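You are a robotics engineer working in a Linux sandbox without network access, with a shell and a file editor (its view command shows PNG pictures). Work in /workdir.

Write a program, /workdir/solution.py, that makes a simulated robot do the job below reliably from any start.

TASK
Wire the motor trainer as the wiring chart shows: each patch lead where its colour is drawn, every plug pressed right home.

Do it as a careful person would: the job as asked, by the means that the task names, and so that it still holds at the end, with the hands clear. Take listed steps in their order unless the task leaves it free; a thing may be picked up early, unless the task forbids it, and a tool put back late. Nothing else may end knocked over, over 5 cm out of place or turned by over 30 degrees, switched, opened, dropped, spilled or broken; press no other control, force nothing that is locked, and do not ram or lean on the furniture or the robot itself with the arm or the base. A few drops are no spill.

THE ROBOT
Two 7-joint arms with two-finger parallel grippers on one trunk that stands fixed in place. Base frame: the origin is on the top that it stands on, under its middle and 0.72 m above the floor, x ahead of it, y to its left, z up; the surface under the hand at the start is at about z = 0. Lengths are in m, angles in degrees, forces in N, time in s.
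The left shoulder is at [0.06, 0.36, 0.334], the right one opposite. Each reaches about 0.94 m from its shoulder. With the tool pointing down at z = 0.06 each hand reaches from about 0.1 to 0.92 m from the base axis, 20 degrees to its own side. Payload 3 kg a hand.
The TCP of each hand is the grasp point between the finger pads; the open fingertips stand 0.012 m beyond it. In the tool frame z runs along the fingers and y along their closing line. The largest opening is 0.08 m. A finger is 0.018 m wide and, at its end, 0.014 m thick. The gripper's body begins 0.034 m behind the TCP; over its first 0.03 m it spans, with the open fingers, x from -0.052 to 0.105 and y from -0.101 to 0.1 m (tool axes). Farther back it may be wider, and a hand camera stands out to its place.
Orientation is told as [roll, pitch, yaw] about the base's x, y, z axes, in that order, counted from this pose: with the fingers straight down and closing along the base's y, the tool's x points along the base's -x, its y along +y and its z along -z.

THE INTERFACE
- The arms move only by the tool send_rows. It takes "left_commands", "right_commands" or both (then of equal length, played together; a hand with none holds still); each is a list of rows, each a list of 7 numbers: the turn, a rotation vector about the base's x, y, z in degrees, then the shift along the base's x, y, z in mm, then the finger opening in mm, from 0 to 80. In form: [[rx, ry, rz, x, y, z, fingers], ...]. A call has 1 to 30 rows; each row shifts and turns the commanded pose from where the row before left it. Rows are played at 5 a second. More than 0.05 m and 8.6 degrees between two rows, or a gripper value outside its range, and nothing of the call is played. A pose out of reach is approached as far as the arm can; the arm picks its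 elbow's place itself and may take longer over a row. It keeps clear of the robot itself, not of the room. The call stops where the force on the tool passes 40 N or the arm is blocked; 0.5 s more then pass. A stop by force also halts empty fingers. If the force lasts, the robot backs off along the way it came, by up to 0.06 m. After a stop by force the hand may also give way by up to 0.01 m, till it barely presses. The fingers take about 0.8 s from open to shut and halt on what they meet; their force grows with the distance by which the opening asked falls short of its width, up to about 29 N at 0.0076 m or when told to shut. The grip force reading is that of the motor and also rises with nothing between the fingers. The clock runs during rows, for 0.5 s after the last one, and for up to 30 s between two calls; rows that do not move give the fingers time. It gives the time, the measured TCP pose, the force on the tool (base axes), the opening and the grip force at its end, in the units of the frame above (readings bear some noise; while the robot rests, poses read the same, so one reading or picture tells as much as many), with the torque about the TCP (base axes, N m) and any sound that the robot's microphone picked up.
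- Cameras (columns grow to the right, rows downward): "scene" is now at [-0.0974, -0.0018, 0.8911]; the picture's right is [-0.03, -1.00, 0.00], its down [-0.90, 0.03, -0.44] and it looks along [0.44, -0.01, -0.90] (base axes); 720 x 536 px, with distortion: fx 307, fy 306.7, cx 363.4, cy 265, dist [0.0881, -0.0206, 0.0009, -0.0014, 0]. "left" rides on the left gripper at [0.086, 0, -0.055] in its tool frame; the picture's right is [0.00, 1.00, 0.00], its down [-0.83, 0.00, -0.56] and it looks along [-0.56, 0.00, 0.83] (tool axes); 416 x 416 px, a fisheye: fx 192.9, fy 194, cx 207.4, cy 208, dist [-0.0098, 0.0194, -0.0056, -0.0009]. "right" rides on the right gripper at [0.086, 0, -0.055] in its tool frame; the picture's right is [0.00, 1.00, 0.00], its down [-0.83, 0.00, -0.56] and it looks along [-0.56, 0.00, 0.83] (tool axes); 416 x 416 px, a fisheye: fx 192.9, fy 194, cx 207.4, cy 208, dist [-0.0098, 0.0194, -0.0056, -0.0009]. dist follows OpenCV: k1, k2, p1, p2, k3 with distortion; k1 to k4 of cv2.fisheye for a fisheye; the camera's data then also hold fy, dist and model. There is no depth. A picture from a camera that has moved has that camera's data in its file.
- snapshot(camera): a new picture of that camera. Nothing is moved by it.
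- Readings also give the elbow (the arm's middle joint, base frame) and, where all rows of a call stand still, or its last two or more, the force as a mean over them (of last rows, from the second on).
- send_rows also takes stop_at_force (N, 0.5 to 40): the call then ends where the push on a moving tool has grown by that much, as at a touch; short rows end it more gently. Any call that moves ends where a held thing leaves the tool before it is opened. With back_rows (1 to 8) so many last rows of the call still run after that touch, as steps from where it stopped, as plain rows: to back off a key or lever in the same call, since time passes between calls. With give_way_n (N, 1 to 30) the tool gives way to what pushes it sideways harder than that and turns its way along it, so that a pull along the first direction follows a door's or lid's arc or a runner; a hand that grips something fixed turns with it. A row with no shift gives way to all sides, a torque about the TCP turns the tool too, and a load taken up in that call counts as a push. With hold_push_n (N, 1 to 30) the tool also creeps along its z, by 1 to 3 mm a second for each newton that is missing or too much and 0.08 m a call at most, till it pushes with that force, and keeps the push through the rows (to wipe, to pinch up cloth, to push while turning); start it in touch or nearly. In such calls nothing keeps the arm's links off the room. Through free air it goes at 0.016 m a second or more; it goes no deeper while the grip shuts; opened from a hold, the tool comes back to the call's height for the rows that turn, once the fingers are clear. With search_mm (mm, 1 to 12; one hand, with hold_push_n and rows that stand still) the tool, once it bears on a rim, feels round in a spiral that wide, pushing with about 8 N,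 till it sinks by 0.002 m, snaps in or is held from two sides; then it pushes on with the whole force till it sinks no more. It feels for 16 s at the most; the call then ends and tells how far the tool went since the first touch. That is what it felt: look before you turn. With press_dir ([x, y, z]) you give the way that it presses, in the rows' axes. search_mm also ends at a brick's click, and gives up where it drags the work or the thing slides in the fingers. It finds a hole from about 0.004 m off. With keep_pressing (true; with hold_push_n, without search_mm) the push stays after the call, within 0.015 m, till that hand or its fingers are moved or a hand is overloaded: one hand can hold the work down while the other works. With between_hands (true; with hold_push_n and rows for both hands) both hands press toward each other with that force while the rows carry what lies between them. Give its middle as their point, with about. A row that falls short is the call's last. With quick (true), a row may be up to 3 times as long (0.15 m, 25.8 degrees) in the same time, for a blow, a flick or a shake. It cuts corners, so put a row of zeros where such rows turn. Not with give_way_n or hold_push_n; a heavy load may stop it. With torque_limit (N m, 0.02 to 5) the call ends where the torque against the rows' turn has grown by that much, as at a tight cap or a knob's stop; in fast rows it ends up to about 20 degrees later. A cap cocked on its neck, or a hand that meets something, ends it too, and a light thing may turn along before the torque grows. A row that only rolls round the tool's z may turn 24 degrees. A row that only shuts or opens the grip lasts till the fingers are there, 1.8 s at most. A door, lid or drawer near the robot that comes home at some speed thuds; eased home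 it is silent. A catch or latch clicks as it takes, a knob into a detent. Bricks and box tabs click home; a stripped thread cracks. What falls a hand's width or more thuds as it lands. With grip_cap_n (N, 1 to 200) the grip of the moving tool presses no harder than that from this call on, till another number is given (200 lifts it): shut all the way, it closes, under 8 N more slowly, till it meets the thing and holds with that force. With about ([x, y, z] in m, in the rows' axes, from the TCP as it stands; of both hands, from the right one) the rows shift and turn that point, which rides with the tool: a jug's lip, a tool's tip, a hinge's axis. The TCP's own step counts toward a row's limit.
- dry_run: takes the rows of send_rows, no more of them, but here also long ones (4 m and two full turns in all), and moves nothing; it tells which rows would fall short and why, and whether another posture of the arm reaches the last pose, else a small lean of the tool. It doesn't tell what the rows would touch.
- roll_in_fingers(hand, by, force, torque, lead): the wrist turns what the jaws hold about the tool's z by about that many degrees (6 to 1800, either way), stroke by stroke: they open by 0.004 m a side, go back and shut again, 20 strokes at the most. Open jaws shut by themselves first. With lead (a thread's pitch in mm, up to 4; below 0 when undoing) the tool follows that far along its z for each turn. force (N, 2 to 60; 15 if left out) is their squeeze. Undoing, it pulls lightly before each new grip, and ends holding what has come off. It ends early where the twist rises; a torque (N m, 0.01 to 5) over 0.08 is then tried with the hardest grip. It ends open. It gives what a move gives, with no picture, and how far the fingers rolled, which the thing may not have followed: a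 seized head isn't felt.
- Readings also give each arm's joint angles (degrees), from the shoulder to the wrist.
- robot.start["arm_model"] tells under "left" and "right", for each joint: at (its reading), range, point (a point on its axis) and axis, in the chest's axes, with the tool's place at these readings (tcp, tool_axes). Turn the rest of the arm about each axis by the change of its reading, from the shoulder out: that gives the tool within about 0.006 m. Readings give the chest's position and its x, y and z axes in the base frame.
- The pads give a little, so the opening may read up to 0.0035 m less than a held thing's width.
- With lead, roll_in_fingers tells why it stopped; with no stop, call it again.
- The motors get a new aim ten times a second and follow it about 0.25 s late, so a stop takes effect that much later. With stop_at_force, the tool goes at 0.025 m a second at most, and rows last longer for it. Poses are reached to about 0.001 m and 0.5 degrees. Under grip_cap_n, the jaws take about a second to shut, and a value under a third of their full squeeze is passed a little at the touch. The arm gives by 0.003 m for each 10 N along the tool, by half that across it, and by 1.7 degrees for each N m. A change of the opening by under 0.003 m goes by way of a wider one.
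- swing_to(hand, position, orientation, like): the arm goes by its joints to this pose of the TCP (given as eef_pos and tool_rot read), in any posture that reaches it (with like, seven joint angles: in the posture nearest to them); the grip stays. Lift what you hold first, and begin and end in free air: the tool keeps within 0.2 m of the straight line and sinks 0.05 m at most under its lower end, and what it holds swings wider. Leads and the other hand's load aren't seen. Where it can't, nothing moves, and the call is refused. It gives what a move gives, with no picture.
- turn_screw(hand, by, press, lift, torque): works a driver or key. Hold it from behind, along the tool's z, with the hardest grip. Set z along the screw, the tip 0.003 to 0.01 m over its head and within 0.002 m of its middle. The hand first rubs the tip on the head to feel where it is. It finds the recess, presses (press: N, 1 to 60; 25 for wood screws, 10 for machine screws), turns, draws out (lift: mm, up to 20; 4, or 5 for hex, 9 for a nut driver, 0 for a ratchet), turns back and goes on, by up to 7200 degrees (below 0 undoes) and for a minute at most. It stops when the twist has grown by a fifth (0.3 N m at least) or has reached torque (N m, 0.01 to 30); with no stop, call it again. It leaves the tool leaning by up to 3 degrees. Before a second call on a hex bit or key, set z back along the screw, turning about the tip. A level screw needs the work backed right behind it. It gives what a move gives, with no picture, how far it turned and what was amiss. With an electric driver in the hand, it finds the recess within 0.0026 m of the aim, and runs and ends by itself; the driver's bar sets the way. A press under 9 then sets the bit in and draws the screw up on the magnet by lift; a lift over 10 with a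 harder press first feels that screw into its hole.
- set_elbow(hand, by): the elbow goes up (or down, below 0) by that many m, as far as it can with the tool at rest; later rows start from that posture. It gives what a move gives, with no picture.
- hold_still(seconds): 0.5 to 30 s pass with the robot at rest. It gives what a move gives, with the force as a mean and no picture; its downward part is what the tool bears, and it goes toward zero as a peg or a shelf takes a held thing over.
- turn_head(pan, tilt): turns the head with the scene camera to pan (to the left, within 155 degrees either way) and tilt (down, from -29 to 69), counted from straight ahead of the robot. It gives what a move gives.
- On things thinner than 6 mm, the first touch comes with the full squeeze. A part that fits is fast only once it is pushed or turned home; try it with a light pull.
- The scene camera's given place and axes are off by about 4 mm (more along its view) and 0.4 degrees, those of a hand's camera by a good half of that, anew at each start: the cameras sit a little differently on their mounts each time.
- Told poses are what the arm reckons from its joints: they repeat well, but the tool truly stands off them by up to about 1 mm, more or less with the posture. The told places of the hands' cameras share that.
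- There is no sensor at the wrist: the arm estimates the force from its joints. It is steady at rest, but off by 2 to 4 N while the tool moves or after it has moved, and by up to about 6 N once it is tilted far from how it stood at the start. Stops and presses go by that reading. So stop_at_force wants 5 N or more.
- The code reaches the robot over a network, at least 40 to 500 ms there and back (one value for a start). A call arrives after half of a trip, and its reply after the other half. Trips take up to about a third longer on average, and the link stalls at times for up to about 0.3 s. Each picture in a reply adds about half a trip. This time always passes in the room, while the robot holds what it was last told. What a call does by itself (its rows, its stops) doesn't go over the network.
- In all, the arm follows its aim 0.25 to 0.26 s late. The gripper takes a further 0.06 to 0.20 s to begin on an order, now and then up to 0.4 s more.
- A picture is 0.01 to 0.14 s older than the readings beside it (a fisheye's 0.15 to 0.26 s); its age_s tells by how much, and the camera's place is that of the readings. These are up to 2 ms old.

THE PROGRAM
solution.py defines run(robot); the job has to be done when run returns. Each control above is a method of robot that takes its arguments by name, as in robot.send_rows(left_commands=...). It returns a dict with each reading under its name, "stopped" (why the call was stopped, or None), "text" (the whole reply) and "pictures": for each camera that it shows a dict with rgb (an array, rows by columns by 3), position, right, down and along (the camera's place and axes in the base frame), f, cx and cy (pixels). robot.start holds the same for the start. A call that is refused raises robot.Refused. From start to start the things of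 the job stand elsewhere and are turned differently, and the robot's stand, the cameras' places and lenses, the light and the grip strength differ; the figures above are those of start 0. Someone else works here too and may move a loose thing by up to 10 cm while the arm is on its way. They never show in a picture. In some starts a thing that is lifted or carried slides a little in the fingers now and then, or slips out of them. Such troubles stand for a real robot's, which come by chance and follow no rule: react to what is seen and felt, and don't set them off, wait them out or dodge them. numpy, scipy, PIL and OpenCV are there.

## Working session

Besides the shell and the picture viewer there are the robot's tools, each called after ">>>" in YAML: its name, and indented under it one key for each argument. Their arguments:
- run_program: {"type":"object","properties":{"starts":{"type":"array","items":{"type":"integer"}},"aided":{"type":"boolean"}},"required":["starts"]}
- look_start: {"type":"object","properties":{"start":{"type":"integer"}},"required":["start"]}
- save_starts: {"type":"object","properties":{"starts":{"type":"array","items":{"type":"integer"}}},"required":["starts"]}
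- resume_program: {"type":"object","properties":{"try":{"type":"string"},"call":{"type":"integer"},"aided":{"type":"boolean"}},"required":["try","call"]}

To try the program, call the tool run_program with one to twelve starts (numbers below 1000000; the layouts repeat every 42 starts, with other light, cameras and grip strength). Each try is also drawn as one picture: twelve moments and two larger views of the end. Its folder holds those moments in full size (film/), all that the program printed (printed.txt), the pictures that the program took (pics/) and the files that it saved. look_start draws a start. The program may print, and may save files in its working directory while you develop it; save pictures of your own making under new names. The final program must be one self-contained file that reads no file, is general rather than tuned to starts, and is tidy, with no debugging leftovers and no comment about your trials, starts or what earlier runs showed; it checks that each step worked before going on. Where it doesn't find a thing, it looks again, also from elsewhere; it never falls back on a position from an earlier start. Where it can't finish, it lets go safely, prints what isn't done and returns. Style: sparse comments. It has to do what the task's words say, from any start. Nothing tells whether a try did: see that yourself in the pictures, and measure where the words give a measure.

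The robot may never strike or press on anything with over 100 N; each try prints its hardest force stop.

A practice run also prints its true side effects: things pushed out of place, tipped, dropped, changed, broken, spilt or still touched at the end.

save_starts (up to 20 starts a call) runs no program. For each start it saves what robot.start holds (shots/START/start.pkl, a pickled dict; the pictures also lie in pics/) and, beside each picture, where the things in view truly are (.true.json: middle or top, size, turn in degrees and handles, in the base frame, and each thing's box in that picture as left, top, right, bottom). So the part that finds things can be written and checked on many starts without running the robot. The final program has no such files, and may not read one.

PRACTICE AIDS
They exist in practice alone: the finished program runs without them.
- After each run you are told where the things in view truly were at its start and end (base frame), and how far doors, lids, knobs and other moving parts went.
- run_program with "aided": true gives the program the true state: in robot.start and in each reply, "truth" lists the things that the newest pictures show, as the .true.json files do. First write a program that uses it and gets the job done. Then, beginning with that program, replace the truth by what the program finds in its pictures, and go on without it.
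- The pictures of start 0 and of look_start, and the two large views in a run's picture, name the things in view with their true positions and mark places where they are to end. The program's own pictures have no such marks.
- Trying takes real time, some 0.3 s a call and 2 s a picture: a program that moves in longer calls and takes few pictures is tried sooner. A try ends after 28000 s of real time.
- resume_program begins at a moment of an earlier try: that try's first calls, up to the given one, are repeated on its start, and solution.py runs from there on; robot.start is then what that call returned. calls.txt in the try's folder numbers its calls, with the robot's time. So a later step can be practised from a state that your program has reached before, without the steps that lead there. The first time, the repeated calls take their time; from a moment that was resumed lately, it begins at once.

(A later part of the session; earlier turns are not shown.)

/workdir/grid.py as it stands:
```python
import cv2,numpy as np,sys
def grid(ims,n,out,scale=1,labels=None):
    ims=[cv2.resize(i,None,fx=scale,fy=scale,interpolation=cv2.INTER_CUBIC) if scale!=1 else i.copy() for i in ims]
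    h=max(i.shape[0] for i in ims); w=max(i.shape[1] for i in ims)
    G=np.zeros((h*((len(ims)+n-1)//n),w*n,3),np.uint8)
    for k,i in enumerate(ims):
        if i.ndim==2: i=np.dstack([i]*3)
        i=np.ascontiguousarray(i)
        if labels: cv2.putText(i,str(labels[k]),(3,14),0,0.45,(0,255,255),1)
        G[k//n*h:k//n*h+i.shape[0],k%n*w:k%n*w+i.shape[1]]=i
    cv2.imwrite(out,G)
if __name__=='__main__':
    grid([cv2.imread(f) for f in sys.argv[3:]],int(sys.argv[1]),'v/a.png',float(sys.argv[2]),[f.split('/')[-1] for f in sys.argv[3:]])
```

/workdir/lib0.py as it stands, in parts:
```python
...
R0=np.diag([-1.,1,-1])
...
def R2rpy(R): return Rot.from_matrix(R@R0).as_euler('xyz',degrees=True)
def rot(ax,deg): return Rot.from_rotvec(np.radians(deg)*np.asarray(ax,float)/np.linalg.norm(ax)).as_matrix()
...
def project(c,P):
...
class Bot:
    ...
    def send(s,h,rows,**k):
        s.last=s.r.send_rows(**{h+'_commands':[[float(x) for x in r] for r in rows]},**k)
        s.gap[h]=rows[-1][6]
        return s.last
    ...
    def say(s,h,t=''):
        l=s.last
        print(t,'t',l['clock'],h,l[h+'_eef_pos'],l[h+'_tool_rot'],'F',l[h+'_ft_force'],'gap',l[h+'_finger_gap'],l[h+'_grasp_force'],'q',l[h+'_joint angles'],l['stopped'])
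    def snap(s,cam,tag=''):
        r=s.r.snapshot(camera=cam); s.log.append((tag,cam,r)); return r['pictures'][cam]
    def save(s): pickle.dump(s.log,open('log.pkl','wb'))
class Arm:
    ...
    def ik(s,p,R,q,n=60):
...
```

>>> resume_program:
  try: "runs/009_start0"
  call: 60
  aided: true

```text
start 0: the program ran to its end; ended at 65 s after 14 calls; force stops 0; side effects: red patch lead b is still touched; picture: runs/010_start0/film.png
truly, at the start (base frame, m): red patch lead middle [0.308, 0.2, 0.004]; red banana plug middle [0.213, 0.205, 0.006], turned -77.0 degrees; red banana plug middle [0.22, 0.176, 0.006], turned -77.0 degrees; black patch lead middle [0.439, 0.251, 0.003]; black banana plug middle [0.346, 0.259, 0.006], turned -85.0 degrees; black banana plug middle [0.348, 0.229, 0.006], turned -85.0 degrees; yellow patch lead middle [0.28, 0.226, 0.003]; yellow banana plug middle [0.212, 0.289, 0.006], turned -124.0 degrees; yellow banana plug middle [0.195, 0.264, 0.006], turned -124.0 degrees; blue patch lead middle [0.291, -0.125, 0.003]; blue banana plug middle [0.205, -0.088, 0.006], turned -87.0 degrees; blue banana plug middle [0.207, -0.118, 0.006], turned -87.0 degrees; green patch lead middle [0.464, -0.223, 0.003]; green banana plug middle [0.376, -0.189, 0.006], turned -102.0 degrees; green banana plug middle [0.37, -0.218, 0.006], turned -102.0 degrees; orange patch lead middle [0.39, -0.275, 0.002]
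truly, at the end (base frame, m): red patch lead middle [0.402, 0.168, 0.043]; red banana plug middle [0.278, 0.183, 0.006], turned -88.0 degrees; red banana plug middle [0.425, 0.099, 0.054], turned 1.0 degrees; black patch lead middle [0.439, 0.251, 0.003]; black banana plug middle [0.346, 0.259, 0.006], turned -85.0 degrees; black banana plug middle [0.348, 0.229, 0.006], turned -85.0 degrees; yellow patch lead middle [0.28, 0.226, 0.003]; yellow banana plug middle [0.212, 0.289, 0.006], turned -124.0 degrees; yellow banana plug middle [0.195, 0.264, 0.006], turned -124.0 degrees; blue patch lead middle [0.291, -0.125, 0.003]; blue banana plug middle [0.205, -0.088, 0.006], turned -87.0 degrees; blue banana plug middle [0.207, -0.118, 0.006], turned -87.0 degrees; green patch lead middle [0.464, -0.223, 0.003]; green banana plug middle [0.376, -0.189, 0.006], turned -102.0 degrees; green banana plug middle [0.37, -0.218, 0.006], turned -102.0 degrees; orange patch lead middle [0.39, -0.275, 0.002]
 t 54.5 left [0.4248, 0.0988, 0.0588] [-0.6, 15.4, 90.2] F [2.6, -1.8, 9.8] gap 0.0107 29.4 q [26.3, 18.1, 12.9, 146.5, 53.6, 9.6, 75.9] None
   TRUTH [([0.425, 0.098, 0.045], 0.0, 1)] None
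 t 55.4 left [0.4249, 0.0988, 0.0588] [-0.6, 15.4, 90.1] F [1.3, -1.2, 16.4] gap 0.0107 29.0 q [26.3, 18.1, 12.8, 146.5, 53.5, 9.6, 76.0] None
   TRUTH [([0.425, 0.098, 0.045], 0.0, 1)] None
 t 56.4 left [0.4249, 0.0988, 0.0587] [-0.6, 15.4, 90.1] F [-0.6, -1.2, 22.7] gap 0.0107 29.5 q [26.3, 18.1, 12.8, 146.5, 53.5, 9.6, 75.9] None
   TRUTH [([0.425, 0.098, 0.045], 0.0, 1)] None
 t 57.5 left [0.4249, 0.0988, 0.0587] [-0.6, 15.4, 90.1] F [1.1, -1.6, 17.0] gap 0.0107 28.5 q [26.4, 18.1, 12.8, 146.5, 53.5, 9.6, 76.0] None
   TRUTH [([0.425, 0.098, 0.045], 0.0, 1)] None
 t 58.4 left [0.4249, 0.0988, 0.0587] [-0.6, 15.3, 90.2] F [2.8, -2.2, 11.3] gap 0.0107 29.4 q [26.4, 18.1, 12.8, 146.5, 53.4, 9.6, 76.1] None
   TRUTH [([0.425, 0.098, 0.045], 0.0, 1)] None
 t 59.4 left [0.4248, 0.0988, 0.0588] [-0.6, 15.3, 90.2] F [3.9, -2.4, 6.1] gap 0.0107 29.3 q [26.4, 18.1, 12.8, 146.5, 53.4, 9.6, 76.1] None
   TRUTH [([0.425, 0.098, 0.045], 0.0, 1)] None
 t 60.4 left [0.4248, 0.0988, 0.0588] [-0.6, 15.3, 90.2] F [5.3, -2.8, 0.5] gap 0.0107 28.9 q [26.4, 18.1, 12.8, 146.5, 53.5, 9.6, 76.1] None
   TRUTH [([0.425, 0.098, 0.045], 1.0, 1)] None
 t 61.3 left [0.4247, 0.0988, 0.0589] [-0.6, 15.4, 90.2] F [7.3, -3.3, -0.5] gap 0.0107 28.6 q [26.4, 18.1, 12.8, 146.5, 53.5, 9.5, 76.1] None
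   TRUTH [([0.425, 0.098, 0.045], 1.0, 1)] None
 t 62.3 left [0.4244, 0.0988, 0.0598] [-0.6, 15.3, 90.2] F [8.1, -3.3, -2.6] gap 0.0107 28.6 q [26.5, 17.9, 12.7, 146.6, 53.4, 9.6, 76.3] None
   TRUTH [([0.425, 0.098, 0.046], 1.0, 2)] None
 t 63.2 left [0.4247, 0.099, 0.0615] [-0.5, 15.3, 90.1] F [6.1, -2.4, -2.2] gap 0.0107 29.0 q [26.8, 17.5, 12.3, 146.8, 52.7, 10.1, 76.8] None
   TRUTH [([0.425, 0.099, 0.048], 0.0, 2)] None
 t 64.2 left [0.4245, 0.099, 0.0651] [-0.5, 15.4, 90.1] F [5.1, -3.1, 0.1] gap 0.0107 29.3 q [27.0, 16.8, 11.9, 147.1, 52.1, 10.5, 77.5] None
   TRUTH [([0.425, 0.099, 0.051], 0.0, 2)] None
 t 65.2 left [0.4243, 0.0989, 0.0674] [-0.5, 15.4, 90.2] F [4.2, -2.6, -1.3] gap 0.0107 28.4 q [27.2, 16.3, 11.7, 147.2, 51.7, 10.8, 77.9] None
   TRUTH [([0.425, 0.099, 0.054], 1.0, 2)] None
```

```bash
cd /workdir; python3 - <<'E'
from lib0 import *
from grid import grid
L=pickle.load(open('runs/007_start0/log.pkl','rb'))
for t,c,r in L[-1:]:
    print([x for x in r['truth'] if 'chart' in x['name']])
st=pickle.load(open('shots/0/start.pkl','rb'))
print([ (s,np.round(pickle.load(open(f'shots/{s}/start.pkl','rb'))['pictures']['scene']['position'],3).tolist()) for s in range(0,40,4)])
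print([ np.round(pickle.load(open(f'shots/{s}/start.pkl','rb'))['arm_model']['left']['point'][0],3).tolist() for s in range(0,40,4)])
print([ np.round(pickle.load(open(f'shots/{s}/start.pkl','rb'))['chest position'],3).tolist() for s in range(0,40,8)])
P=np.array([[*pickle.load(open(f'shots/{s}/start.pkl','rb'))[h+'_eef_pos']] for s in range(40) for h in('left','right')]); print(P[::2].min(0),P[::2].max(0),P[1::2].min(0),P[1::2].max(0))
def ortho(c,x0,x1,y0,y1,z,res):
    xs=np.arange(x1,x0,-res);ys=np.arange(y1,y0,-res)
    G=np.stack(np.meshgrid(xs,ys,[z],indexing='ij'),-1)[:,:,0]
    m=project(c,G).astype(np.float32)
    im=np.ascontiguousarray(cv2.remap(c['rgb'],m[...,0],m[...,1],cv2.INTER_CUBIC)[...,::-1])
    for x in np.arange(-0.1,x1,0.1):
        for y in np.arange(-0.7,y1,0.1): cv2.circle(im,(int((y1-y)/res),int((x1-x)/res)),2,(0,0,255) if abs(x)>.01 and abs(y)>.01 else (0,255,0),-1)
    return im
grid([ortho(pickle.load(open(f'shots/{s}/start.pkl','rb'))['pictures']['scene'],-0.15,0.85,-0.7,0.6,0,0.002) for s in (0,23,35,22)],2,'v/a.png')
E
```

```text
[{'name': 'wiring chart', 'centre': [0.595, 0.033, 0.133], 'size': [0.42, 0.193, 0.265], 'yaw': -92.0, 'tilt': 0, 'foot_top_z': [0.0, 0.265]}]
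[(0, [-0.097, -0.002, 0.891]), (4, [-0.098, 0.002, 0.89]), (8, [-0.101, 0.001, 0.888]), (12, [-0.094, 0.007, 0.894]), (16, [-0.101, 0.007, 0.889]), (20, [-0.1, 0.004, 0.889]), (24, [-0.097, -0.006, 0.892]), (28, [-0.102, 0.012, 0.888]), (32, [-0.103, -0.012, 0.888]), (36, [-0.094, 0.008, 0.894])]
[[0.06, 0.36, 0.0], [0.06, 0.36, 0.0], [0.06, 0.36, 0.0], [0.06, 0.36, 0.0], [0.06, 0.36, 0.0], [0.06, 0.36, 0.0], [0.06, 0.36, 0.0], [0.06, 0.36, 0.0], [0.06, 0.36, 0.0], [0.06, 0.36, 0.0]]
[[-0.0, -0.0, 0.334], [0.0, 0.0, 0.334], [-0.0, 0.0, 0.334], [0.0, 0.0, 0.334], [0.0, 0.0, 0.334]]
[0.3949 0.2351 0.2517] [0.6266 0.5457 0.3579] [ 0.4773 -0.2547  0.2655] [0.6761 0.0539 0.3576]
```

View /workdir/v/a.png

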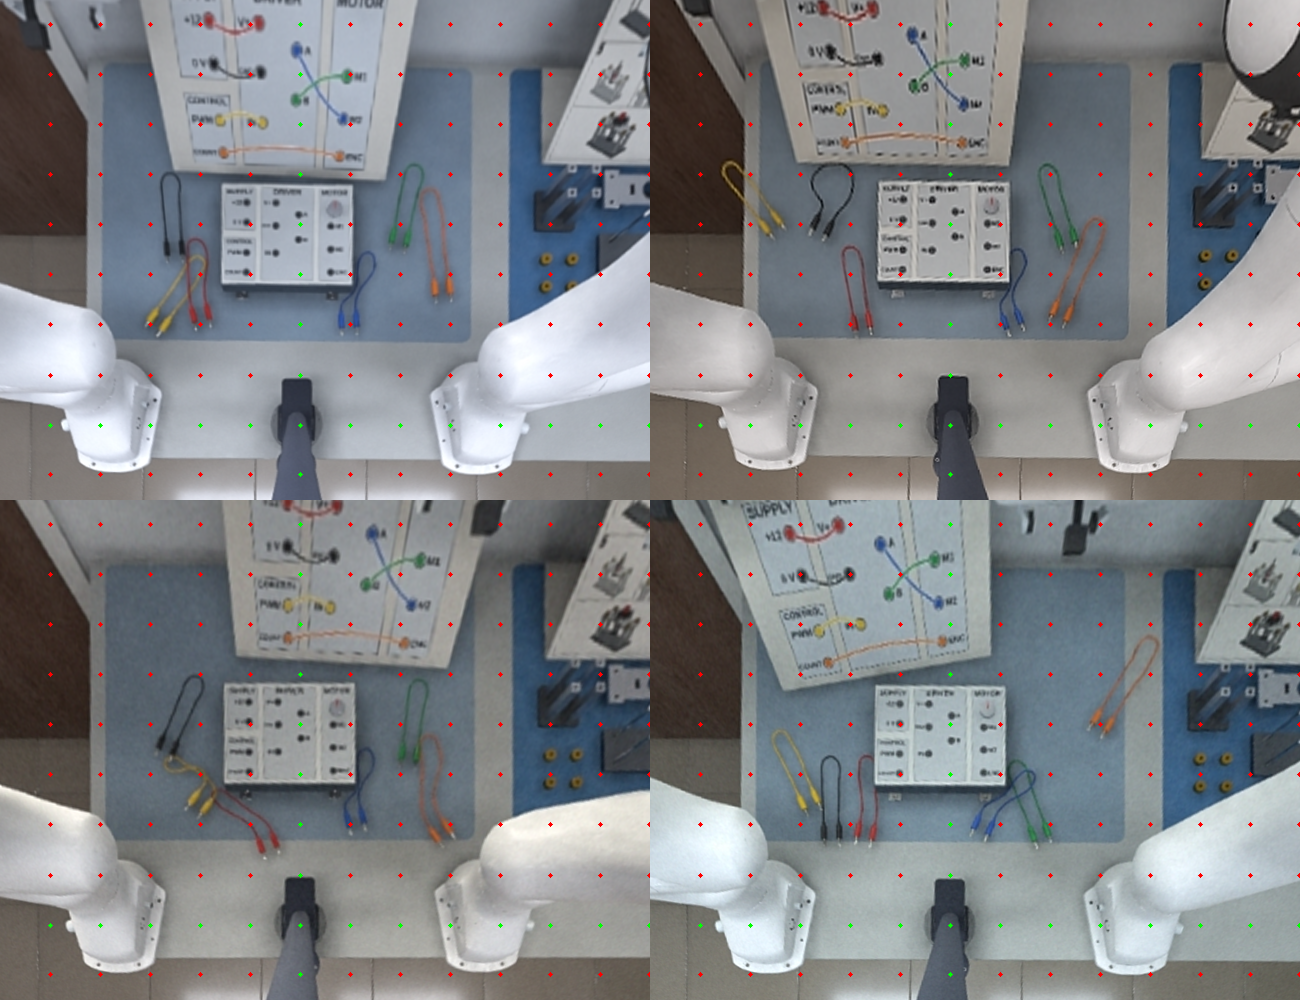

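```bash
cd /workdir; cat > e5.py <<'E'
def still(b,h,n=2,g=None,**k):
    r=b.send(h,[[0,0,0,0,0,0,b.gap[h] if g is None else g]]*n,**k); return r
def run(robot):
    b=Bot(robot); A={h:Arm(robot.start,h) for h in('left','right')}
    def swing(h,p,R):
        q,e,m=A[h].ik(np.array(p),R,np.radians(b.last[h+'_joint angles']))
        t=time.time(); c=b.last['clock']
        try: b.last=robot.swing_to(hand=h,position=[float(x) for x in p],orientation=[float(x) for x in R2rpy(R)],like=[float(x) for x in np.degrees(q)])
        except robot.Refused as ex: print('refused',ex)
        print('want',np.round(p,3),np.round(R2rpy(R),1),np.round(np.degrees(q)),round(e,4),'dt',round(b.last['clock']-c,1),round(time.time()-t,1)); b.say(h)
    swing('left',[0.42,0.45,0.3],R0); swing('right',[0.42,-0.3,0.3],R0)
    for h,s in(('right',-1),('left',1)):
        swing(h,[0.38,0.02,0.17],rot(Y,20)@R0); b.snap(h,'quick'); still(b,h); b.snap(h,'a')
        for yaw,pit,p in((0,20,[0.39,0.02,0.14]),(-60*s,20,[0.37,0.02-0.03*s,0.15]),(90*s,20,[0.35,0.02+0.03*s,0.15]),(0,0,[0.42,0.02,0.16])):
            swing(h,p,rot(Z,yaw)@rot(Y,pit)@R0); still(b,h); b.snap(h,'a')
        still(b,h,3,11); b.snap(h,'shut')
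        swing(h,[0.42,0.4*s,0.3],R0)
    print(b.last['text'])
    b.save()
E
cat lib0.py e5.py > solution.py
```

```text
(no output)
```

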